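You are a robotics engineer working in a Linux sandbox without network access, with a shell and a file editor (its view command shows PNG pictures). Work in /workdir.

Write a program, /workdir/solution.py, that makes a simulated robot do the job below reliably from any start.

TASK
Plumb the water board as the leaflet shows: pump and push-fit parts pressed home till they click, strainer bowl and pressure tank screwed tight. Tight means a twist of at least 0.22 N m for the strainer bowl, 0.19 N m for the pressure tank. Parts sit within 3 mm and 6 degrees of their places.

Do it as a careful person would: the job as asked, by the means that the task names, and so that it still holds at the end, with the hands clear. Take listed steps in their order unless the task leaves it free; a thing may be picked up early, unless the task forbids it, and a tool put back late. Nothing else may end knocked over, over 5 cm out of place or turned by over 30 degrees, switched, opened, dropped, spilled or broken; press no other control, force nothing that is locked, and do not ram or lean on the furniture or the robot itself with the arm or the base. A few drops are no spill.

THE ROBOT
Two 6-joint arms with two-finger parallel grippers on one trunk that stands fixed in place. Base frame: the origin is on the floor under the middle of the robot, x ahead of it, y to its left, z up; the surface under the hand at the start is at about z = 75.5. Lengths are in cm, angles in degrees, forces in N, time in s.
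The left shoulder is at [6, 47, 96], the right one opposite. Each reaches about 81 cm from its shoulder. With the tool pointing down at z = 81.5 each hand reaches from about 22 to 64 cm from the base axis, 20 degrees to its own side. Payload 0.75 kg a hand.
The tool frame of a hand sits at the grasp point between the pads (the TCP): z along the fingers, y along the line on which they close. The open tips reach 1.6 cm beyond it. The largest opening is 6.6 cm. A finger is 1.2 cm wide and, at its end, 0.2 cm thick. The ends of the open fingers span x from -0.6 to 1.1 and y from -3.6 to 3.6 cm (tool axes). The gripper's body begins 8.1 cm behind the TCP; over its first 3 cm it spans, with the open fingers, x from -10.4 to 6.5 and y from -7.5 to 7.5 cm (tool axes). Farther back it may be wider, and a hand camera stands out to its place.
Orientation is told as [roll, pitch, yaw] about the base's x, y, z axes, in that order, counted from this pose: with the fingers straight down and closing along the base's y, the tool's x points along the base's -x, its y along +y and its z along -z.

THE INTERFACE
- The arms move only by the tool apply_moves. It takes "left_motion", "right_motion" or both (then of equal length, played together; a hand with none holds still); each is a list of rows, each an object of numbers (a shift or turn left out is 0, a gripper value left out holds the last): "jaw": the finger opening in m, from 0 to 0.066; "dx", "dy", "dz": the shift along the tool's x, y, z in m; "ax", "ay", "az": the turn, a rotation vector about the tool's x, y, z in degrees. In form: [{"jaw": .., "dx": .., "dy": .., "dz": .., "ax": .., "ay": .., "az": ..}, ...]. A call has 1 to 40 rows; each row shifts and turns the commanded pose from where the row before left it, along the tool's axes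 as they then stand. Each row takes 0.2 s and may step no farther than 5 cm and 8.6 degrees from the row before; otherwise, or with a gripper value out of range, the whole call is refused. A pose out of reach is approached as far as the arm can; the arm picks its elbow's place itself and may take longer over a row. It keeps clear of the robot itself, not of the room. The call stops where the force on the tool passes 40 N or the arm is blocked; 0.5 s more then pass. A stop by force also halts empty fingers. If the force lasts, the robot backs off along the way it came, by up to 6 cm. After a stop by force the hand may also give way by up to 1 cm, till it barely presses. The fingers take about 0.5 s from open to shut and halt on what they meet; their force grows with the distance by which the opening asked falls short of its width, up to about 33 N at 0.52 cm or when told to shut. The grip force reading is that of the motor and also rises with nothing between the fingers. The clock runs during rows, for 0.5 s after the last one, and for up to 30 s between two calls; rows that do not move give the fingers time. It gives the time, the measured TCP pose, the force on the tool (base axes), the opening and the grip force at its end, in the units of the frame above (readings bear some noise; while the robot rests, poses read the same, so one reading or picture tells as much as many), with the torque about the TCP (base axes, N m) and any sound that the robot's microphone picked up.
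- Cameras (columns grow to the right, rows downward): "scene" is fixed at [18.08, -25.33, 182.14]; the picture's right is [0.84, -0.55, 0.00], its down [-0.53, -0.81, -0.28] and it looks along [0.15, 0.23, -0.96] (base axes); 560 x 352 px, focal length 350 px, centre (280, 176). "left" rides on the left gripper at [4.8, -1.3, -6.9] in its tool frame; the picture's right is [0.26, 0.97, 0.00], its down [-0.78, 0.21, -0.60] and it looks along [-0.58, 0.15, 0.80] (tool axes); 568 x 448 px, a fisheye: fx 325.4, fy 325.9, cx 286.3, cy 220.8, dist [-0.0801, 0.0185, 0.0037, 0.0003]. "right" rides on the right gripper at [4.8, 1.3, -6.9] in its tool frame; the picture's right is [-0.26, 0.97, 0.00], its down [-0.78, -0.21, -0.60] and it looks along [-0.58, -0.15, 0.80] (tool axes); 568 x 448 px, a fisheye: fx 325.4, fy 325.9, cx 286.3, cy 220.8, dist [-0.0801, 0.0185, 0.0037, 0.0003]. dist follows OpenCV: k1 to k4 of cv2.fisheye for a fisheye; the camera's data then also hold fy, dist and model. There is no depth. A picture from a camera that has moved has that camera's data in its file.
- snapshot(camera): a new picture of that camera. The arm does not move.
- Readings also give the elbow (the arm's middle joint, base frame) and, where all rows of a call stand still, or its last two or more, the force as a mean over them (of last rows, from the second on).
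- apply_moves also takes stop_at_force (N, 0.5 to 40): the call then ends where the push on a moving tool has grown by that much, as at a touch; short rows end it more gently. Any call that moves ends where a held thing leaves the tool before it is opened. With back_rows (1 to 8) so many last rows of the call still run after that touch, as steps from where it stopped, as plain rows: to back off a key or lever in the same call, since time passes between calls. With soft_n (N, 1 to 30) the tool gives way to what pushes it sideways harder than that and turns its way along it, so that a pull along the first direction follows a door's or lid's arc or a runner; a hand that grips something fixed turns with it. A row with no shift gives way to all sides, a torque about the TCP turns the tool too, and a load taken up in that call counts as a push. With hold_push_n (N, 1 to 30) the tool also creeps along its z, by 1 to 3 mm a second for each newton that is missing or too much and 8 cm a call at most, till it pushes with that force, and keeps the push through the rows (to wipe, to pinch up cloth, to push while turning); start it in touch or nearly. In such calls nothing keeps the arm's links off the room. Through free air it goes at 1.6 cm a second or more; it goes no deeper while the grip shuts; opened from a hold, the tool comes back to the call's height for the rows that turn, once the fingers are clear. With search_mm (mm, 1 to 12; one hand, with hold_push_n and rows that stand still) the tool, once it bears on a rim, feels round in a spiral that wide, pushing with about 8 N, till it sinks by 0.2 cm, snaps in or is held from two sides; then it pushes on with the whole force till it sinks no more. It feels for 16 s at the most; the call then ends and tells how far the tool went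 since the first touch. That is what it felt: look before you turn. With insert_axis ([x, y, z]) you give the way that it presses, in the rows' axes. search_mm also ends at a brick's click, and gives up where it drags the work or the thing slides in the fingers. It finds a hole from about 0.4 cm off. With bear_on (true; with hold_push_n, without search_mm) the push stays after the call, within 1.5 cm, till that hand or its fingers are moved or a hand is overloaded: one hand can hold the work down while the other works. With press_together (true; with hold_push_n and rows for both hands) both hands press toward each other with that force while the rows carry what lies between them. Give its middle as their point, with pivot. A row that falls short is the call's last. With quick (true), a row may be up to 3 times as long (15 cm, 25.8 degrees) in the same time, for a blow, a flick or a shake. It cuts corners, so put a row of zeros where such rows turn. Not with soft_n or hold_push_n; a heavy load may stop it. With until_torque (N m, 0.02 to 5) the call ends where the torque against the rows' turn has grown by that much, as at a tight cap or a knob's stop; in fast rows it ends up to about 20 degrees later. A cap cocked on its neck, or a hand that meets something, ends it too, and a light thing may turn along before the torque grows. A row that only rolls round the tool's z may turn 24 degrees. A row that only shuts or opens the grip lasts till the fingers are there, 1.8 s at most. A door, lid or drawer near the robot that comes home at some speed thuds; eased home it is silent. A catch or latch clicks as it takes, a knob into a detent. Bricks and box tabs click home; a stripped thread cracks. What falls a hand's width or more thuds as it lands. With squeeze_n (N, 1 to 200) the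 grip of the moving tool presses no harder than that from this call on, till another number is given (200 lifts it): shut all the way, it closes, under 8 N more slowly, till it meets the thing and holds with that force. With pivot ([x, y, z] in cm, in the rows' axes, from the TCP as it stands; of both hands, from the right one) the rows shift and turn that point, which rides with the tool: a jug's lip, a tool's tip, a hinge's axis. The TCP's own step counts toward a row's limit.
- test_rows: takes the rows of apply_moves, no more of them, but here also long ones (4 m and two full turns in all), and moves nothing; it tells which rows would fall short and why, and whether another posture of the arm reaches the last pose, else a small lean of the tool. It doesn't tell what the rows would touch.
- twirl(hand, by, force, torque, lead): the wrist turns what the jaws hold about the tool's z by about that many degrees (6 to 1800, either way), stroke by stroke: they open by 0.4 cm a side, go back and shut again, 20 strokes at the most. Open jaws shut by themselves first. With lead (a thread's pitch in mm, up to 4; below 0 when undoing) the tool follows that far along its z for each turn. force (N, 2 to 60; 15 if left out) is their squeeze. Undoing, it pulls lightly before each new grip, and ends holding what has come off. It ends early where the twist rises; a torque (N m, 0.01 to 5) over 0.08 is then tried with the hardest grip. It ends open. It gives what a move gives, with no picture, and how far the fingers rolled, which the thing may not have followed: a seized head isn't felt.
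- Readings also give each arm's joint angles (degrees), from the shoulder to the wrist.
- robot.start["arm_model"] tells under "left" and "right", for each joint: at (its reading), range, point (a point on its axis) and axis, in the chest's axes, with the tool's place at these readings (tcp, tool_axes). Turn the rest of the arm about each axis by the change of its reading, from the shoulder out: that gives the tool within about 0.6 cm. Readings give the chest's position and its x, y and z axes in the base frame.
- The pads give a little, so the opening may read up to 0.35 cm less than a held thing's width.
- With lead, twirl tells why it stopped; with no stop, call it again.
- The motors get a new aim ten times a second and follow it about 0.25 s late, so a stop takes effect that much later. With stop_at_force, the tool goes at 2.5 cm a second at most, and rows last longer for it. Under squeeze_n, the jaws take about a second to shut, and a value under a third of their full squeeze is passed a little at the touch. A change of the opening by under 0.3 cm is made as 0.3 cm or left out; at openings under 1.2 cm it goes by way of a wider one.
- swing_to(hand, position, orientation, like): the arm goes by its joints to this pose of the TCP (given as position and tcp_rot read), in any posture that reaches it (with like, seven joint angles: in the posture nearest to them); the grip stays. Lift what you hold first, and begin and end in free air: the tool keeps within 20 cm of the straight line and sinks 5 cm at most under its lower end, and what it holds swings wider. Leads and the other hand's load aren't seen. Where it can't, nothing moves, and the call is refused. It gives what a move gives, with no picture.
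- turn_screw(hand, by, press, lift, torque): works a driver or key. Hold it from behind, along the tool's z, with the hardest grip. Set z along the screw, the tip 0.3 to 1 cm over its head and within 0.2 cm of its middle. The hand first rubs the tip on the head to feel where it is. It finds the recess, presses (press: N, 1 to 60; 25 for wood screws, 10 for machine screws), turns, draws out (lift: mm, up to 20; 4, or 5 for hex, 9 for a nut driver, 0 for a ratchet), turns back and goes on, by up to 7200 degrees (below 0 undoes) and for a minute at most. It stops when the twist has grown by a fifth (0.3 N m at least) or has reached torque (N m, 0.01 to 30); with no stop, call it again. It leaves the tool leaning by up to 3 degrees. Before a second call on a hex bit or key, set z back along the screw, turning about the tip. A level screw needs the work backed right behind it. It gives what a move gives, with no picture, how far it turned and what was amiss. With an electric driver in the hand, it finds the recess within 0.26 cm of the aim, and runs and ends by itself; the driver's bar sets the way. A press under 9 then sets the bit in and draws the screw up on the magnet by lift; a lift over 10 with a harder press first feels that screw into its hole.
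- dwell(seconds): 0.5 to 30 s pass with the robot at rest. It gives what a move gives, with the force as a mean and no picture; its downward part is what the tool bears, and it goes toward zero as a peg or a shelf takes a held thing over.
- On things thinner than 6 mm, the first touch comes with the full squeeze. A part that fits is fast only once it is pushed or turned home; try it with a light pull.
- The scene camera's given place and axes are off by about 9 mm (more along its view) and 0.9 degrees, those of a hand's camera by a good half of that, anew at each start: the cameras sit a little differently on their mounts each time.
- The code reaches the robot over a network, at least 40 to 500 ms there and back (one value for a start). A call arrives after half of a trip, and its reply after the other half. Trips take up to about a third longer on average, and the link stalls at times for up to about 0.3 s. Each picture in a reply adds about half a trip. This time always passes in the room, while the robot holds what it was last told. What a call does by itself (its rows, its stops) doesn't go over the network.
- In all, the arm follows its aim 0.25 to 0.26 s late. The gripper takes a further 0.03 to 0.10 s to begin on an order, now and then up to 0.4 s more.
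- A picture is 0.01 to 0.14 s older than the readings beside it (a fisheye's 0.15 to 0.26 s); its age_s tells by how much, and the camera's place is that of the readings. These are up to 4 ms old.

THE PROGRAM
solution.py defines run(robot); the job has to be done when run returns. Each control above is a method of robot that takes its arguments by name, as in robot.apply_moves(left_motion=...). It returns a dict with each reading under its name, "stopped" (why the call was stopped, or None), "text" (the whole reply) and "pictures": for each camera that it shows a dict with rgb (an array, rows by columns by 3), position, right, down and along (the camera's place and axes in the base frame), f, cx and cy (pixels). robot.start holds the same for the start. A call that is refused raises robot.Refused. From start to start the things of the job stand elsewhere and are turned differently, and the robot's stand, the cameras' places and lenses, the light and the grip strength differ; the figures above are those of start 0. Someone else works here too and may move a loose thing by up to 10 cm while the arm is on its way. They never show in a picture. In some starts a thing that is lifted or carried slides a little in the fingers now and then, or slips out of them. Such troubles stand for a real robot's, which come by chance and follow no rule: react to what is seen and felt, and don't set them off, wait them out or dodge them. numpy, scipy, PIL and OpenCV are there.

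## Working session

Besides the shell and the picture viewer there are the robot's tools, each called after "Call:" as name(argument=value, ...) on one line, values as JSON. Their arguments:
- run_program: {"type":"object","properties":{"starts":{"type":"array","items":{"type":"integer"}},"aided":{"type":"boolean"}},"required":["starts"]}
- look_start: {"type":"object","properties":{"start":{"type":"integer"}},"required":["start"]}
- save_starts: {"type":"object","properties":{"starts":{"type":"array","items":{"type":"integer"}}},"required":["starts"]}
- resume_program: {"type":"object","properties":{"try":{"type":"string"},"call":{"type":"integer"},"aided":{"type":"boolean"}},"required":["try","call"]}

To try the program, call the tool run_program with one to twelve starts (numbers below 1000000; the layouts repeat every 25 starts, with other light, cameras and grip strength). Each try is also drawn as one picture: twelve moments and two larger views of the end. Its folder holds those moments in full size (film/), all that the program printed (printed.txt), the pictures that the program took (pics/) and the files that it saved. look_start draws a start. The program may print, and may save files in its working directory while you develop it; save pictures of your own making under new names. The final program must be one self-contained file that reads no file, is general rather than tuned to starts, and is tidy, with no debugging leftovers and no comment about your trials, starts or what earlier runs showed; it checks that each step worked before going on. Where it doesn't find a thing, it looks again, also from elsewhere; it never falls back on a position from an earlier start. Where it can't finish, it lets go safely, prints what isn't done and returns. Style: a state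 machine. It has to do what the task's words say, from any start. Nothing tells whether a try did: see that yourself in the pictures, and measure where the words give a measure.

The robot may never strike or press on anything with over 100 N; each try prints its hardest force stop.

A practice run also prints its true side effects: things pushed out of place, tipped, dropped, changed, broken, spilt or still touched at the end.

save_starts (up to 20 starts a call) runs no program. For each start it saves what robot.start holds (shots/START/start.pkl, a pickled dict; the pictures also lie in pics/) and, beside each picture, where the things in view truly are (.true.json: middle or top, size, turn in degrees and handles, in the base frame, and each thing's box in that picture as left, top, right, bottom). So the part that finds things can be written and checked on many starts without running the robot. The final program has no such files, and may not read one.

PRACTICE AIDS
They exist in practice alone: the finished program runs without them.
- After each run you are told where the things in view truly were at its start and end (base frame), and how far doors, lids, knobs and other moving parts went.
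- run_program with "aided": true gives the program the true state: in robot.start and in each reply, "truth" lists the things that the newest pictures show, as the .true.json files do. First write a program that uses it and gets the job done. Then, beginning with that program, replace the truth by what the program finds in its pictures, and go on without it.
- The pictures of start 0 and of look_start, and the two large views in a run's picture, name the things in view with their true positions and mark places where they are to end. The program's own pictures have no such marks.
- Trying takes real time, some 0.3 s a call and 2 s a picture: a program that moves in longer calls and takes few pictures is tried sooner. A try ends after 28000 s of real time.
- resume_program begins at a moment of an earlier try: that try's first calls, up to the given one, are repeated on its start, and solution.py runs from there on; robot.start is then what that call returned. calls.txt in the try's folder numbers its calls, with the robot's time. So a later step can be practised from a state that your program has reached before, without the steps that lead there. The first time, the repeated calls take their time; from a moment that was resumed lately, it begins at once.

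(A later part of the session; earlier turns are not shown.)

```bash
cd /workdir; cat src/50_arm.py src/55_rig.py
```

```text
# ---------------------------------------------------------------- the arms

UPPER_ARM, FOREARM, HAND, BEND = np.hypot(30, 6), 30.0, 19.97, np.degrees(np.arctan2(30, 6))
FINGERS_DOWN = np.diag([-1.0, 1.0, -1.0])
WRIST_TO_TOOL = shift(HAND, 0, 0) @ turn(Y, -90) @ pose(FINGERS_DOWN)
JOINT_LIMITS = np.array([(-100, -85, 17, -165, 14, -168), (110, 67, 152, 165, 112, 168)], float)
PLAY = np.array([0.13, 1.15, 0.3, 0.08, 0.25, 0.17])           # degrees that friction holds each joint back
COMPLIANCE = np.array([0.27, 0.3, 0.19, 1.2, 0.6, 2.5])        # degrees that each joint gives per N m
ERROR_SPREAD = np.array([0.8, 0.4, 0.7, 2.8, 1.8, 2.4, 0.5, 0.3, 0.3, 0.3, 0.3, 0.2, 0.2, 0.08, 0.08, 0.08])
OPEN, FINGERTIP = 6.6, 1.6


def finger_shape(side):
    blade = [(x, side * y, z) for z, xs, ys in ((1.6, (-0.085, 0.955), (0, 0.01)), (-4, (-1.97, 2.05), (0.48, 2.59)))
             for x in xs for y in ys]
    return Shape([Hull(blade, BLACK), box((1.5, 3.6), (0, side * 2.6), (-7, -2.5), BLACK, trust=-1),
                  box((-3.2, 3.6), (side * 0.4, side * 2.6), (-9, -3.8), BLACK, trust=-1)], 0.12)


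FINGERS = {side: finger_shape(side) for side in (-1, 1)}


def finger_bodies(tool, width):
    return [Body('finger', shape, tool @ shift(0, side * width / 2, 0)) for side, shape in FINGERS.items()]


PALM = Shape([box((-2.6, 2.6), (-7.5, 7.5), (-12, -8), BLACK, trust=-1), box((2.6, 6.5), (-3, 3), (-12, -6.9), BLACK, trust=-1),
              Rod((0, 0, -9), (0, 0, -23), 3.6, BLACK, trust=-1)])


def finger_balls(width):
    """Balls (x, y, z, radius) that fill both fingers, in the tool frame."""
    balls = []
    for z in (1.5, 1.0, 0.4, -0.3, -1.2, -2.3, -3.6, -5.2, -7.0):
        back = 1.6 - z
        radius = min(0.08 + 0.16 * back, 1.15)
        xs = np.linspace(max(-0.085 - 0.336 * back, -2.7) + radius, 0.955 + 0.21 * back - radius, 3)
        balls += [(x, side * (width / 2 + 0.07 * back + radius), z, radius) for x in xs for side in (-1, 1)]
    return np.array(balls)


PALM_BALLS = np.array([(0, y, -9.9, 2.4) for y in (-5.7, -2.85, 0, 2.85, 5.7)]
                      + [(4.7, -1, -8, 2.1), (4.7, 1, -8, 2.1), (3.2, 0, -11, 2.3), (-8.2, 0, -12, 3.0),
                         (-4.2, 0, -13, 2.7), (0, 0, -13.5, 3.4), (0, 0, -17, 3.3), (0, 0, -20, 3.8)])


def hand_balls(width):
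    return np.vstack([finger_balls(width), PALM_BALLS])


def placed(poses, balls):
    centres = carry(poses, balls[:, :3])
    return np.concatenate([centres, np.broadcast_to(balls[:, 3:], centres.shape[:-1] + (1,))], -1)


class Arm:
    """Kinematics of one arm. Joint angles are as read; poses are true unless they are called nominal."""

    def __init__(self, side, start):
        self.side, self.sign = side, 1 if side == 'right' else -1
        self.shoulder = np.array(start['chest position']) + (5.97, -47 * self.sign, 0.03)
        self.error = np.zeros(len(ERROR_SPREAD))
        self.load, self.grip, self.handle, self.bias = None, None, None, np.eye(4)
        self.read(start)
        self.trim = np.zeros(6)
        self.aim, self.aim_known = self.joints + self.lag(self.joints), False
        self.stated_mount = inverse(self.nominal(self.joints)) @ View(start['pictures'][side]).pose
        self.mount = self.stated_mount

    def read(self, reply):
        joints = np.delete(reply[f'{self.side}_joint angles'], 2)
        position = self.nominal(joints)[:3, 3]
        rates = self.jacobian(joints, position)[3:]
        miss = reply[f'{self.side}_position'] - position
        self.joints = joints + rates.T @ np.linalg.solve(rates @ rates.T + 0.1 * np.eye(3), miss)
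        self.width = reply[f'{self.side}_width']
        self.force = np.array(reply[f'{self.side}_contact_force'])
        self.torque = np.array(reply[f'{self.side}_ft_torque'])
        self.follow()

    def follow(self):
        """Keeps the load with the hand."""
        if self.load:
            self.load.pose = self.tool @ inverse(self.grip)

    def _links(self, joints):
        q = np.moveaxis(np.asarray(joints, float), -1, 0)
        upper = shift(self.shoulder) @ turn(Z, self.sign * q[0]) @ turn(Y, q[1] - BEND)
        elbow = upper @ shift(UPPER_ARM, 0, 0) @ turn(Y, q[2] - 90 + BEND)
        wrist = elbow @ shift(FOREARM, 0, 0) @ turn(X, self.sign * q[3])
        return elbow, wrist, wrist @ turn(Y, q[4]) @ turn(X, self.sign * q[5]) @ WRIST_TO_TOOL

    def nominal(self, joints):
        return self._links(joints)[2]

    def nominal_joints(self, tools):
        hand = tools @ inverse(WRIST_TO_TOOL)
        wrist = hand[..., :3, 3] - self.shoulder
        reach = norm(wrist)
        rise = np.degrees(np.arcsin(wrist[..., 2] / reach))
        upper, lower = (np.degrees(np.arccos(np.clip((a * a + reach ** 2 - b * b) / (2 * a * reach), -1, 1)))
                        for a, b in ((UPPER_ARM, FOREARM), (FOREARM, UPPER_ARM)))
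        m = inverse(turn(Z, heading(wrist)) @ turn(Y, lower - rise)) @ hand
        wrist_angles = np.degrees([self.sign * np.arctan2(m[..., 1, 0], -m[..., 2, 0]),
                                   np.arccos(np.clip(m[..., 0, 0], -1, 1)),
                                   self.sign * np.arctan2(m[..., 0, 1], m[..., 0, 2])])
        return np.stack([self.sign * heading(wrist), BEND - rise - upper, 90 - BEND + upper + lower, *wrist_angles], -1)

    def _ends(self, error):
        """How the arm's foot and its hand sit differently from the drawing."""
        foot = nudged(shift(self.shoulder), np.r_[error[9:11], 0, error[6:9]]) @ shift(-self.shoulder)
        return foot, nudged(np.eye(4), np.r_[error[11:13], 0, error[13:16]])

    def forward(self, joints, error=None):
        error = self.error if error is None else error
        foot, hand = self._ends(error)
        return foot @ self.nominal(joints + error[:6]) @ hand

    def solve(self, tools):
        foot, hand = self._ends(self.error)
        return self.nominal_joints(inverse(foot) @ tools @ inverse(hand)) - self.error[:6]

    @property
    def tool(self):
        return self.forward(self.joints)

    @staticmethod
    def slack(joints):
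        """Degrees left to the nearest joint limit."""
        return np.minimum(joints - JOINT_LIMITS[0], JOINT_LIMITS[1] - joints).min(-1)

    def jacobian(self, joints, point):
        """The turn of the hand (degrees) and the shift of a point on it for a degree at each joint."""
        elbow, wrist, tool = self._links(joints)
        axes = np.array([self.sign * Z, elbow[:3, 1], elbow[:3, 1], self.sign * wrist[:3, 0], wrist[:3, 1],
                         self.sign * tool[:3, 2]])
        origins = np.array([self.shoulder, self.shoulder, elbow[:3, 3]] + 3 * [wrist[:3, 3]])
        return np.c_[axes, np.radians(np.cross(axes, point - origins))].T

    def give(self, joints, force, point, torque=(0, 0, 0)):
        """How far the aim must lie beyond the joints for the hand to exert this force and torque."""
        return COMPLIANCE * (np.r_[torque, np.degrees(force) / 100] @ self.jacobian(joints, point))

    def softness(self, point, axis):
        """How far a point of the hand gives along the axis for each newton."""
        return axis @ self.jacobian(self.joints, point)[3:] @ self.give(self.joints, axis, point)

    def lag(self, joints):
        """How far the aim lies beyond the joints at rest, friction aside."""
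        tool = self.nominal(joints)
        sag = np.array([0, -0.027 * norm(tool[:2, 3] - self.shoulder[:2]), -0.2, 0, -0.1, 0])
        return sag + self.trim + self.give(joints, (self.load.weight if self.load else 0) * Z, tool[:3, 3])

    @property
    def strain(self):
        """How far the aim pulls each joint against its friction and against what the hand touches."""
        return self.aim - self.joints - self.lag(self.joints)

    def learn(self, slid):
        """Corrects the lag after a move in free air. slid is the way of each joint that has just slid slowly."""
        self.trim = self.trim + 0.5 * (self.strain - np.where(slid, PLAY * slid, np.clip(self.strain, -PLAY, PLAY)))

    def balls(self, joints, width):
        """Balls that fill the hand and the arm at each of a stack of postures."""
        elbow, wrist, _ = self._links(joints)
        along = np.array([(x, 0, 0, 3.6) for x in (0, 6, 12, 18, 24)])
        return np.concatenate([placed(self.forward(joints), hand_balls(width)), placed(elbow, along)], -2)

    def rows_to(self, aims, pace=1.0):
        """Rows that take the aim through these postures, none longer than pace times the limit."""
        rows = []
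        for aim in aims:
            count = max(1, int(np.ceil(norm(aim - self.aim) / 30 / pace)))
            while True:
                poses = self.nominal(self.aim + np.linspace(0, 1, count + 1)[:, None] * (aim - self.aim))
                steps = inverse(poses[:-1]) @ poses[1:]
                turns = Rotation.from_matrix(steps[:, :3, :3]).as_rotvec(degrees=True)
                excess = max(norm(steps[:, :3, 3]).max() / 4.9, norm(turns).max() / 8.5) / pace
                if excess <= 1:
                    break
                count = max(count + 1, int(count * excess))
            rows += [dict(zip(('dx', 'dy', 'dz', 'ax', 'ay', 'az'), map(float, (*step[:3, 3] / 100, *rotation))))
                     for step, rotation in zip(steps, turns)]
            self.aim = aim
        return rows
# ---------------------------------------------------------------- moving among things

HOME = np.array([10, -25, 115, 0, 70, 0], float)


class Trouble(Exception):
    """A step can't go on as planned."""


def ball_gaps(balls, others):
    """The smallest gap between each set of balls and one other set."""
    gaps = cdist(balls[..., :3].reshape(-1, 3), others[:, :3]) - others[:, 3]
    return (gaps.min(1).reshape(balls.shape[:-1]) - balls[..., 3]).min(-1)


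class Rig:
    """Both arms, the things around them, and the moves that keep clear of those."""

    def __init__(self, robot):
        self.robot = robot
        self.left, self.right = self.arms = [Arm(side, robot.start) for side in ('left', 'right')]
        self.bodies = []
        self.heard = ''

    def other(self, arm):
        return self.right if arm is self.left else self.left

    # -- clearance

    def gaps(self, balls, skip=(), within=3.0):
        """The smallest gap between each set of balls and the table or the things on it."""
        flat = balls.reshape(-1, 4)
        gaps = np.minimum(flat[:, 2] - flat[:, 3] - TABLE, within)
        for body in self.bodies:
            if body.pose is not None and body not in skip:
                near = np.flatnonzero(norm(flat[:, :3] - body.middle) - flat[:, 3] < body.shape.reach + gaps)
                if len(near):
                    gaps[near] = body.distance(flat[near, :3], gaps[near] + flat[near, 3]) - flat[near, 3]
        return gaps.reshape(balls.shape[:-1]).min(-1)

    def clearance(self, arm, postures, width, skip=()):
        """The gap between an arm with its load and everything else, at each of a stack of postures."""
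        balls, other = arm.balls(postures, width), self.other(arm)
        if arm.load:
            marks = np.c_[carry(inverse(arm.grip), arm.load.shape.marks), np.zeros(len(arm.load.shape.marks))]
            balls = np.concatenate([balls, placed(arm.forward(postures), marks)], -2)
        gaps = self.gaps(balls, [arm.load, *skip])
        return gaps if other in skip else np.minimum(gaps, ball_gaps(balls, other.balls(other.joints, other.width)))

    # -- calls

    def play(self, arm, rows, **options):
        """Plays the rows; raises Trouble if the robot stops short."""
        for first in range(0, len(rows), 40):
            self.hear(arm, self.robot.apply_moves(**{f'{arm.side}_motion': rows[first:first + 40]}, **options))

    def hear(self, arm, reply):
        self.heard += reply.get('heard') or ''
        for each in self.arms:
            each.read(reply)
        if reply['stopped'] or any('out of reach' in key for key in reply):
            arm.aim, arm.aim_known = arm.joints, False
            raise Trouble(f"the {arm.side} arm {reply['stopped'] or 'fell short'}")

    def fix_aim(self, arm):
        """Tells the arm its aim outright, as rows only ever shift it."""
        tool = arm.nominal(arm.aim)
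        angles = Rotation.from_matrix(tool[:3, :3] @ FINGERS_DOWN).as_euler('xyz', degrees=True)
        with contextlib.suppress(self.robot.Refused):
            self.hear(arm, self.robot.swing_to(hand=arm.side, position=tool[:3, 3].tolist(), orientation=angles.tolist(),
                                               like=np.insert(arm.joints, 2, 0).tolist()))
            arm.aim_known = True

    def move(self, arm, postures, pace=1.0, jaw=None):
        """Moves through the postures in free air, leading each joint by what its friction holds back."""
        aims, here, lead = [], arm.joints, np.clip(arm.strain, -PLAY, PLAY)
        for posture in postures:
            wanted = np.where(np.abs(posture - here) > 0.03, PLAY * np.sign(posture - here), lead)
            if pace < 0.5 and np.abs(wanted - lead).max() > 0.6:
                aims.append(here + arm.lag(here) + 0.15 * lead + 0.85 * wanted)
            aims.append(posture + arm.lag(posture) + wanted)
            here, lead = posture, wanted
        rows, before = arm.rows_to(aims, pace), arm.joints
        if jaw is not None:
            rows[0]['jaw'] = jaw / 100
        self.play(arm, rows + [{}] * (pace > 0.1))
        return np.sign(lead) * ((arm.joints - before) * np.sign(lead) > 0.15)

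    def line(self, arm, goal, pace=0.2, jaw=None):
        """Moves the tool straight to the goal."""
        start, step = arm.tool, offset(arm.tool, goal)
        count = int(np.ceil(max(norm(step[3:]) / 2.5, norm(step[:3]) / 8, 0.1)))
        postures = arm.solve(np.array([nudged(start, step * (k + 1) / count) for k in range(count)]))
        if arm.slack(postures).min() < -4:
            raise Trouble('a straight move is out of reach')
        self.move(arm, postures, pace, jaw)

    def nudge(self, arm, goal, point, axis):
        """One small step that brings a point of the hand to where the goal has it; tells which joints slid.

        The shoulder is slow to reverse, so it keeps its way where a slight tilt or a slight miss
        along the axis allows it.
        """
        at = carry(arm.tool, point)
        miss = np.r_[offset(arm.tool, goal)[:3], carry(goal, point) - at]
        weights = np.zeros((6, 6))
        weights[:3, :3], weights[3:, 3:] = np.eye(3) / 0.6, np.eye(3) / 0.03 - np.outer(axis, axis) * (1 / 0.03 - 1 / 0.12)
        matrix, options = weights @ arm.jacobian(arm.joints, at), []
        for free in ([0, 1, 2, 3, 4, 5], [0, 2, 3, 4, 5]):
            step = np.zeros(6)
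            step[free] = np.linalg.lstsq(np.vstack([matrix[:, free], np.eye(len(free)) / 3]),
                                         np.r_[weights @ miss, np.zeros(len(free))], rcond=None)[0]
            options.append((norm(matrix @ step - weights @ miss) ** 2 + 5 * (step[1] * arm.strain[1] < 0), step))
        return self.move(arm, [arm.joints + min(options, key=lambda option: option[0])[1]], 0.08)

    def settle(self, arm, goal, point=PAD, axis=Z, within=0.06, tries=5):
        """Nudges the hand in free air till the point is at its goal, above all across the axis."""
        for _ in range(tries):
            miss = carry(goal, point) - carry(arm.tool, point)
            trace('settle', miss=miss, tilt=apart(arm.tool, goal)[1], strain=arm.strain, trim=arm.trim)
            if norm(np.cross(miss, axis)) < within and abs(miss @ axis) < 0.25 and apart(arm.tool, goal)[1] < 1.2:
                return
            arm.learn(self.nudge(arm, goal, point, axis))

    def creep(self, arm, goal, point, axis, stride, force=6):
        """Advances along the axis to the goal in short steps that keep the course; False if something is in the way."""
        def left():
            return (carry(goal, point) - carry(arm.tool, point)) @ axis

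        mark, lag = left(), max(force * arm.softness(carry(arm.tool, point), axis), 0.25)
        while left() > 0.15:
            mark = max(mark - stride if mark > 1.3 * stride else min(mark - 0.15, 0), left() - max(stride, 1.2 * lag))
            slid = self.nudge(arm, shift(-mark * axis) @ goal, point, axis)
            trace('creep', mark=mark, miss=carry(shift(-mark * axis) @ goal, point) - carry(arm.tool, point), F=arm.force, lag=lag)
            if left() > mark + lag:
                return False
            if left() < mark + 0.15:
                arm.learn(slid)
        return True

    def grip(self, arm, jaw, squeeze=200):
        """Works the fingers, and waits till they are at rest."""
        for _ in range(8):
            before = arm.width
            self.play(arm, [{'jaw': jaw / 100}] + [{}] * (1 if squeeze > 8 else 4), squeeze_n=squeeze)
            if squeeze > 8 or abs(arm.width - before) < 0.04:
                return

    def bear(self, arm, goal, force, point, pace=0.12):
        """Aims at the goal, and so far beyond it that the point of the hand pushes down with the force."""
        posture = arm.solve(goal)
        push = arm.give(posture, -force * Z, carry(goal, point))
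        lead = PLAY * np.clip((posture - arm.joints + push) / 0.1, -1, 1)
        self.play(arm, arm.rows_to([posture + arm.lag(posture) + lead + push], pace) + [{}])

    # -- routes

    def travel(self, arm, goal, jaw=None):
        """Goes to the posture by a clear route, after the other arm has made way if need be."""
        width, other = max(arm.width, jaw or 0), self.other(arm)
        ends = arm.joints + np.linspace(0.2, 1, 9)[:, None] * (goal - arm.joints)
        if not other.load and ball_gaps(arm.balls(ends, width), other.balls(other.joints, other.width)).min() < 2:
            self.park(other)
        self.move(arm, self.route(arm, goal, width), 0.8 if arm.load else 1.0, jaw)
        if not arm.aim_known and self.clearance(arm, arm.joints[None], arm.width)[0] > 2:
            self.fix_aim(arm)

    def route(self, arm, goal, width):
        ends = np.array([arm.joints, goal])
        tips = arm.forward(ends)[:, :3, 3]
        room = self.clearance(arm, ends, width)

        @functools.cache
        def clear(first, last):
            first, last = np.array(first), np.array(last)
            count = int(np.ceil(np.abs(last - first) @ (1.2, 1.2, 0.9, 0.3, 0.4, 0.2) / 2)) + 1
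            postures = first + np.linspace(0, 1, count + 1)[:, None] * (last - first)
            away = norm(arm.forward(postures)[:, None, :3, 3] - tips)
            wanted = np.minimum((np.minimum(room, 1.5) - 0.15 + 0.15 * away).min(1), 2.5)
            return (self.clearance(arm, postures, width) >= wanted).all()

        def detours():
            yield []
            lifts = np.array([(0, -1, 0, 0, 0.5, 0), (0, -1.5, 1, 0, 0.3, 0)])
            for first, last in sorted(itertools.product((0, 4, 8, 14, 22, 32), repeat=2), key=sum)[1:]:
                for lift in lifts:
                    yield [end + size * lift for end, size in zip(ends, (first, last)) if size]
            random = np.random.default_rng(0)
            for _ in range(40):
                near = ends + random.normal(size=(2, 6)) * (6, 4, 6, 5, 5, 5) + random.uniform(0, 15, (2, 1)) * lifts[1]
                yield [near[0], ends.mean(0) + random.normal(size=6) * 15 + 35 * lifts[1], near[1]]

        for detour in detours():
            path = [tuple(ends[0]), *(tuple(np.clip(q, *JOINT_LIMITS)) for q in detour), tuple(goal)]
            if all(clear(first, last) for first, last in zip(path, path[1:])):
                return np.array(path[1:])
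        raise Trouble(f'no clear route for the {arm.side} arm')

    def park(self, arm):
        """Draws the arm up and out of the other's way."""
        if np.abs(arm.joints - HOME)[:3].max() > 5:
            self.move(arm, self.route(arm, HOME, arm.width))
```

```bash
cd /workdir; cat src/40_fit.py src/60_eyes.py
```

```text
# ---------------------------------------------------------------- pictures and model fitting

TONE_AXES = np.array([[1 / 3, 1 / 3, 1 / 3], [1.0, -1.0, 0.0], [-0.7, -0.7, 1.4]]).T


def tone(rgb):
    """Log brightness and two log colour ratios; differences of these don't depend on the light."""
    return np.log(np.asarray(rgb, np.float32) + 14) @ TONE_AXES.astype(np.float32)


class View:
    """A picture with its lens and the pose of its camera."""

    def __init__(self, picture):
        self.rgb = np.ascontiguousarray(picture['rgb'][..., :3])
        self.pose = frame(picture['along'], picture['down'], picture['position'])
        self.focal = np.array([picture['f'], picture.get('fy', picture['f'])], float)
        self.centre = np.array([picture['cx'], picture['cy']], float)
        self.dist = np.array(picture['dist']) if picture.get('model') == 'fisheye' else None
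        self.size = np.array(self.rgb.shape[1::-1])
        self.hand, self.blurred = [], {}

    @property
    def position(self):
        return self.pose[:3, 3]

    def _bend(self, theta):
        if self.dist is None:
            return np.tan(np.minimum(theta, 1.5))
        return theta * np.polyval(np.r_[self.dist[::-1], 1], np.minimum(theta, 1.4) ** 2)

    def project(self, points):
        local = (points - self.position) @ self.pose[:3, :3]
        radius = np.hypot(local[..., 0], local[..., 1]) + 1e-9
        scale = self._bend(np.arctan2(radius, local[..., 2])) / radius
        return local[..., :2] * scale[..., None] * self.focal + self.centre

    def rays(self, pixels):
        flat = (pixels - self.centre) / self.focal
        radius = norm(flat) + 1e-9
        angles = np.linspace(0, 1.4, 400)
        theta = np.interp(radius, self._bend(angles), angles)
        local = np.concatenate([flat * (np.sin(theta) / radius)[..., None], np.cos(theta)[..., None]], -1)
        return local @ self.pose[:3, :3].T

    def shows(self, pixels, margin=4):
        inside = ((pixels > margin) & (pixels < self.size - 1 - margin)).all(-1)
        return inside & (norm(pixels - self.centre) < 0.97 * self.focal[0] - margin)

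    def sample(self, pixels, image=None):
        grid = pixels.reshape(-1, pixels.shape[-2], 2).astype(np.float32)
        image = self.rgb.astype(np.float32) if image is None else image
        values = cv2.remap(image, grid, None, cv2.INTER_LINEAR, borderMode=cv2.BORDER_REPLICATE)
        return values.reshape(pixels.shape[:-1] + image.shape[2:])

    def tones(self, blur):
        if blur not in self.blurred:
            self.blurred = {blur: cv2.GaussianBlur(tone(self.rgb), (0, 0), blur * 0.6)}
        return self.blurred[blur]

    def on_level(self, pixels, z):
        """Where the rays through these pixels meet the height z."""
        rays = self.rays(pixels)
        return self.position + rays * ((z - self.position[2]) / np.minimum(rays[..., 2], -1e-3))[..., None]


class Outline:
    """The edges of a body that should show in a view, with the colours on their two sides."""

    def __init__(self, view, body, others, hidden_by_hand=True):
        self.view, self.body = view, body
        scene = [body] + [b for b in [*others, *view.hand * hidden_by_hand] if b is not body and b.pose is not None]
        local, tangents, steps, trust = body.shape.edges(carry(inverse(body.pose), view.position))
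        points = carry(body.pose, local)
        pixels = view.project(points)
        along = (view.project(points + 0.01 * tangents @ body.pose[:3, :3].T) - pixels) * 100
        normals = unit(along)[:, ::-1] * (1, -1)
        weights = trust * np.minimum(norm(along) * steps / 5, 1)
        keep = np.flatnonzero(view.shows(pixels) & (weights > 0.02))
        probes = pixels[keep] + np.array([0, -1.0, 1.0])[:, None, None] * normals[keep]
        rays = view.rays(probes)
        rays[0] = unit(points[keep] - view.position)
        depth, colour, backing, index = cast(scene, view.position, rays.reshape(-1, 3))
        tones = tone(colour.reshape(3, -1, 3)[1:])
        own = index.reshape(3, -1)[1:] == 0
        good = ((depth[:len(keep)] > norm(points[keep] - view.position) - 0.03) & own.any(0)
                & (norm(tones[0] - tones[1]) > 0.12) & (backing.reshape(3, -1)[1:] >= 0).all(0))
        keep = keep[good]
        self.local, self.normals, self.weights = local[keep], normals[keep], weights[keep]
        self.tones, self.own = tones[:, good], own[:, good]

    def __len__(self):
        return len(self.local)

    def thin(self, count):
        """Keeps about so many samples, of equal weight."""
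        total = np.cumsum(self.weights)
        keep = np.searchsorted(total, (np.arange(count) + 0.5) / count * total[-1])
        keep, self.weights = np.unique(keep, return_counts=True)
        self.local, self.normals = self.local[keep], self.normals[keep]
        self.tones, self.own = self.tones[:, keep], self.own[:, keep]

    def points(self):
        return carry(self.body.pose, self.local)

    def likeness(self, before, after):
        """How well the tones on the two sides of an edge agree with the model, from 0 to 1."""
        expected = self.tones[0] - self.tones[1]
        size = norm(expected)
        seen = before - after
        strength = dot(seen, expected / size[:, None])
        score = np.clip(strength / np.clip(0.4 * size, 0.1, 0.45), 0, 1) * (strength / (norm(seen) + 1e-6)) ** 2
        for side, tones, own in zip((before, after), self.tones, self.own):
            spread = np.where(own, 0.35, 0.7) + 0.3 * norm(tones[:, 1:])
            score = score * np.exp(-0.5 * (norm(side[..., 1:] - tones[:, 1:]) / spread) ** 2)
        return score

    def search(self, reach):
        """Finds the candidate edges on a line across each sample."""
        self.pixels = self.view.project(self.points())
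        steps = np.arange(-reach - 3, reach + 4.0)
        line = self.pixels + steps[:, None, None] * self.normals
        sideways = self.normals[:, ::-1] * (1, -1)
        profile = self.view.sample(np.stack([line - sideways, line, line + sideways])).mean(0)
        tones = tone(profile)
        score = self.likeness((tones[:-6] + 2 * tones[1:-5]) / 3, (2 * tones[5:-1] + tones[6:]) / 3)
        slope = norm(2 * (profile[3:-1] - profile[1:-3]) + 0.5 * (profile[4:] - profile[:-4]))
        left, here, right = slope[:-2], slope[1:-1], slope[2:]
        fine = 0.5 * (left - right) / np.minimum(left - 2 * here + right, -1e-6)
        self.offsets = steps[3:-3, None] + np.clip(fine, -0.5, 0.5)
        self.scores = np.where((here >= left) & (here > right) & self.view.shows(line[3:-3], 2), score, 0)

    def match(self, spread):
        """Residual in pixels, weight and gradient by the point's position, for each sample."""
        points = self.points()
        pixels = self.view.project(points)
        misses = self.offsets - dot(pixels - self.pixels, self.normals)
        merit = self.scores * np.exp(-0.5 * (misses / spread) ** 2)
        best = merit.argmax(0), np.arange(len(self))
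        gradient = dot(self.view.project(points + 0.01 * np.eye(3)[:, None]) - pixels, self.normals).T * 100
        share = merit[best] / (merit.sum(0) + 0.15)
        self.found = np.minimum(2 * merit[best], 1)
        return misses[best], self.weights * share, gradient, points


class Fit:
    """Moves free cameras and bodies till the models' edges lie on the pictures' edges.

    free maps each thing to the information matrix that ties it to the pose it starts from.
    """

    def __init__(self, views, bodies, free, others=(), spreads=(10, 5, 2.5, 1.3), anchors=None):
        self.things = list(free)
        self.anchors = {thing: thing.pose.copy() for thing in free} | (anchors or {})
        self.free = free
        scene = list(bodies) + [b for b in others if b not in bodies]
        for spread in spreads:
            self.outlines = [Outline(view, body, scene) for view in views for body in bodies
                             if view in free or body in free]
            self.outlines = [o for o in self.outlines if len(o)]
            for outline in self.outlines:
                outline.search(int(2 * spread) + 2)
            for factor in (1, 0.85, 0.7, 0.7):
                self._step(max(spread * factor, 1.2))

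    def _step(self, spread):
        size = 6 * len(self.things)
        self.seen, pull = np.zeros((size, size)), np.zeros(size)
        for outline in self.outlines:
            misses, weights, gradient, points = outline.match(spread)
            jacobian = np.zeros((len(outline), size))
            for thing, sign in ((outline.body, 1), (outline.view, -1)):
                if thing in self.free:
                    at = 6 * self.things.index(thing)
                    jacobian[:, at:at + 3] = sign * np.radians(np.cross(points - thing.position, gradient))
                    jacobian[:, at + 3:at + 6] = sign * gradient
            weighted = jacobian.T * weights / (0.8 * spread) ** 2
            self.seen += weighted @ jacobian
            pull += weighted @ misses
        self.information = self.seen.copy()
        for i, thing in enumerate(self.things):
            block = slice(6 * i, 6 * i + 6)
            self.information[block, block] += self.free[thing]
            pull[block] += self.free[thing] @ offset(thing.pose, self.anchors[thing])
        for thing, step in zip(self.things, np.linalg.solve(self.information, pull).reshape(-1, 6)):
            thing.pose = nudged(thing.pose, step)

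    def support(self, body=None, view=None):
        """Share of the expected edges that were found, and the number found."""
        chosen = [o for o in self.outlines if body in (None, o.body) and view in (None, o.view)]
        found = sum(o.weights @ o.found for o in chosen)
        return found / (sum(o.weights.sum() for o in chosen) + 1e-6), found

    def covariance(self, thing):
        at = 6 * self.things.index(thing)
        return np.linalg.inv(self.information)[at:at + 6, at:at + 6]


def edge_scores(outline, pixels, blur):
    """Mean likeness of the outline at each of a stack of pixel positions."""
    image = outline.view.tones(blur)
    sides = [outline.view.sample(pixels + side * blur * outline.normals, image) for side in (-1, 1)]
    score = outline.likeness(*sides) * outline.view.shows(pixels)
    return score @ outline.weights / outline.weights.sum()
# ---------------------------------------------------------------- looking and calibrating

CAMERA = stiffness(0.25, 0.1)            # how well a calibrated arm knows its camera's pose


def best_pose(view, body, others, poses, blur, samples=160):
    """Scores of a stack of poses of the body, judged by the edges that it shows at its own pose."""
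    outline = Outline(view, body, others, hidden_by_hand=False)
    if len(outline) < 8:
        return np.zeros(len(poses))
    outline.thin(samples)
    return np.concatenate([edge_scores(outline, view.project(carry(chunk, outline.local)), blur)
                           for chunk in np.array_split(poses, len(poses) // 500 + 1)])


def grid(*axes):
    return np.array(list(itertools.product(*axes)), float)


def steps(reach, size):
    return np.arange(-round(reach / size), round(reach / size) + 1) * size


class Eyes:
    """Takes pictures, and learns from them where the cameras and the hands truly are."""

    def __init__(self, rig):
        self.rig = rig
        self.board = Body('board', board_shape())
        self.sightings = []

    def view(self, arm):
        """A new picture of an arm's camera, placed by the arm's calibration."""
        view = View(self.rig.robot.snapshot(camera=arm.side)['pictures'][arm.side])
        arm.joints = arm.nominal_joints(view.pose @ inverse(arm.stated_mount))
        arm.follow()
        other = self.rig.other(arm)
        view.arm, view.joints, view.width = arm, arm.joints, arm.width
        view.beside = finger_bodies(other.tool, other.width) + [Body('palm', PALM, other.tool)]
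        self.place(view)
        return view

    @staticmethod
    def place(view, camera=None):
        arm = view.arm
        view.pose = arm.forward(view.joints) @ arm.mount if camera is None else camera
        view.hand = finger_bodies(view.pose @ inverse(arm.mount), view.width) + view.beside

    @staticmethod
    def fit_mount(arm, views):
        """Corrects a camera's place on its hand by the outline of the open fingers, which stay dark in all views."""
        light = np.percentile([view.rgb.mean(-1) for view in views], 75, axis=0)
        clear = np.clip((light / np.median(light) - 0.35) / 0.45, 0, 1)[..., None]
        view, fingers = copy.copy(views[0]), finger_bodies(np.eye(4), OPEN)
        view.rgb, view.blurred = clear * WOOD + (1 - clear) * BLACK, {}
        view.pose, view.hand = arm.stated_mount, []
        shifts = translations(grid(steps(1.4, 0.14), steps(1.4, 0.14), steps(1.5, 0.3)))
        scores = sum(best_pose(view, finger, fingers, inverse(shifts) @ finger.pose, 6, 60) for finger in fingers)
        view.pose = shifts[scores.argmax()] @ arm.stated_mount
        fit = Fit([view], fingers, {view: stiffness(0.35, 0.4)}, anchors={view: arm.stated_mount})
        trace('mount', fit=fit, step=offset(arm.stated_mount, view.pose))
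        if min(fit.support(finger)[0] for finger in fingers) < 0.6:
            raise Trouble(f'the {arm.side} camera did not see its fingers')
        arm.mount = view.pose

    def find_board(self, view):
        """Searches the whole working area for the board."""
        board, found = self.board, []
        board.pose = shift(48, 0, BOARD_TOP)
        places = translations(grid(48 + steps(12, 1), steps(22, 1), [BOARD_TOP]))
        tip = view.arm.forward(view.joints)[:3, 3]
        poses = np.concatenate([turn_about(tip, Z, yaw) @ places for yaw in steps(8, 4)])
        scores = best_pose(view, board, [], poses, 7)
        for _ in range(5):
            board.pose = poses[scores.argmax()]
            scores[norm(poses[:, :3, 3] - board.position) < 2.5] = 0
            fit = Fit([view], [board], {board: stiffness(3, 1.5)}, spreads=(16, 10, 6, 3, 1.5))
            found.append((fit.support()[1] * (fit.support()[0] > 0.55), board.pose))
        count, seen = max(found, key=lambda item: item[0])
        board.pose = shift(*seen[:2, 3], BOARD_TOP) @ turn(Z, heading(seen[:3, 0]))
        if count < 100:
            board.pose = None
            return False
        self.place(view, board.pose @ inverse(seen) @ view.pose)
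        return self.sight(view, 0)

    def sight(self, view, doubt):
        """Notes where the camera is by the board, to calibrate the arm by. It may be off by doubt degrees."""
        if len(Outline(view, self.board, [])) < 150:
            return False
        if doubt:
            tip = view.arm.forward(view.joints)[:3, 3]
            turns = grid(steps(doubt, 1.2), steps(doubt, 1.2), steps(1.3 * doubt, 2))
            poses = np.tile(np.eye(4), (len(turns), 1, 1))
            poses[:, :3, :3] = Rotation.from_rotvec(turns, degrees=True).as_matrix()
            poses = shift(tip) @ poses @ shift(-tip)
            scores = best_pose(view, self.board, [], poses @ self.board.pose, 5) - 2e-4 * dot(turns, turns)
            self.place(view, inverse(poses[scores.argmax()]) @ view.pose)
        fit = Fit([view], [self.board], {view: stiffness(2, 1)}, self.rig.bodies,
                  spreads=(12, 7, 4, 2, 1.3) if doubt else (5, 2.5, 1.3))
        share, count = fit.support()
        if share < 0.55 or count < 50:
            return False
        self.note(view, fit.seen)
        return True

    def note(self, view, information):
        floor = np.linalg.inv(stiffness(0.1, 0.04))
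        information = np.linalg.solve(np.eye(6) + information @ floor, information)
        self.sightings.append((view.arm, view.joints, inverse(self.board.pose) @ view.pose,
                               (information + information.T) / 2))

    def calibrate(self, move_board):
        """Finds the errors of both arms, and the board's place, that best explain all sightings."""
        arms, size = self.rig.arms, len(ERROR_SPREAD)
        spread = np.r_[ERROR_SPREAD, ERROR_SPREAD, np.full(3, 10 if move_board else 1e-4)]
        owners, joints, cameras, informations = (np.array(column) for column in zip(*self.sightings))

        def board_at(x):
            return nudged(self.board.pose, np.r_[0, 0, x[-1], x[-3:-1], 0])

        def misses(x):
            expected = np.zeros(cameras.shape)
            for arm, error in zip(arms, x[:2 * size].reshape(2, size)):
                expected[owners == arm] = arm.forward(joints[owners == arm], error) @ arm.mount
            return offset(expected, board_at(x) @ cameras)

        x = np.r_[arms[0].error, arms[1].error, 0, 0, 0]
        for _ in range(4 if move_board else 1):
            here = misses(x)
            jacobian = np.stack([(misses(x + 1e-3 * e) - here) / 1e-3 for e in np.eye(len(x))], -1)
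            weights = informations / np.sqrt(1 + np.einsum('ni,nij,nj->n', here, informations, here) / 12)[:, None, None]
            matrix = np.einsum('nia,nij,njb->ab', jacobian, weights, jacobian, optimize=True) + np.diag(spread ** -2)
            x = x - np.linalg.solve(matrix, np.einsum('nia,nij,nj->a', jacobian, weights, here) + x / spread ** 2)
        arms[0].error, arms[1].error = x[:2 * size].reshape(2, size)
        self.board.pose = board_at(x)
        return misses(np.r_[x[:-3], 0, 0, 0])

    def orient(self, views):
        """Finds the board and calibrates both arms by a first round of views."""
        for arm in self.rig.arms:
            self.fit_mount(arm, [view for view in views if view.arm is arm])
        for view in views:
            self.place(view)
        central = sorted(views, key=lambda view: norm(view.on_level(view.centre, BOARD_TOP) - (50, 0, BOARD_TOP)))
        if not any(self.find_board(view) for view in central[:8]):
            raise Trouble('the board was not found')
        for final in (False, True):
            for view in central:
                known = sum(sighting[0] is view.arm for sighting in self.sightings)
                self.place(view)
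                if self.sight(view, 0 if final else 6 if known < 3 else 2.4) and not final:
                    self.calibrate(True)
            if not final:
                self.sightings = []
        if min(sum(sighting[0] is arm for sighting in self.sightings) for arm in self.rig.arms) < 3:
            raise Trouble('a camera saw too little of the board')
        self.calibrate(True)
        for view in views:
            self.place(view)

    def anchor(self, view):
        """Places a close view by the board; tells whether enough of the board showed."""
        start = view.pose
        fit = Fit([view], [self.board], {view: stiffness(0.6, 0.3)}, self.rig.bodies, spreads=(12, 6, 3, 1.5))
        share, count = fit.support()
        trace('anchor', fit=fit, step=offset(start, view.pose))
        if share < 0.5 or count < 25:
            self.place(view)
            return False
        self.place(view, view.pose)
        self.note(view, fit.seen)
        return True

    def spot(self, part, views, options, doubt):
        """Fits the part from the best of these optional poses on; tells the share of its edges that were found."""
        start, others = part.pose, [body for body in self.rig.bodies if body is not part]
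        misses = norm(carry(options, part.shape.marks) - carry(start, part.shape.marks)).mean(1)
        scores = sum(best_pose(view, part, [*others, *view.hand], options, 4, 100) for view in views) / len(views)
        part.pose = options[(scores - 0.03 * misses).argmax()]
        fit = Fit(views, [part], {part: doubt}, others, spreads=(8, 4, 2.5, 1.5), anchors={part: start})
        share, count = fit.support()
        trace('spot', fit=fit, step=offset(start, part.pose))
        return share * count / (count + 5)

    def spot_standing(self, part, view, reach):
        """Corrects the pose of a part that is at rest within reach of where it is believed to be."""
        middle = part.middle
        yaws = steps(12 * reach, 6) if part.folds or abs(part.pose[2, 2]) < 0.95 else [0]
        options = np.concatenate([translations(grid(steps(reach, reach / 8), steps(reach, reach / 8), [0]))
                                  @ turn_about(middle, Z, yaw) @ part.pose for yaw in yaws])
        tilt = 3 if part.leans else 0.3
        return self.spot(part, [view], options, tied(part, shift(middle), (tilt, tilt, 10), (reach, reach, 0.35)))

    def spot_held(self, arm, views, hand, reach):
        """Corrects the grip by which the arm holds its load. hand is where the tool truly is."""
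        part, pads = arm.load, hand @ shift(PAD)
        part.pose = hand @ inverse(arm.grip)
        slides = translations(grid(steps(reach, reach / 5), [0], steps(reach, reach / 5)))
        options = np.concatenate([pads @ slides @ turn(Y, swung) @ inverse(pads) @ part.pose for swung in steps(20 * reach, 4)])
        hinge = frame(part.pose[:3, :3] @ arm.handle.axis, hand[:3, 1], pads[:3, 3])
        share = self.spot(part, views, options, tied(part, hinge, (0.8, 6 * reach, 10 * reach), (0.4 * reach, 0.1, 0.4 * reach)))
        if share > part.faint:
            arm.grip = inverse(part.pose) @ hand
        arm.follow()
        return share
```

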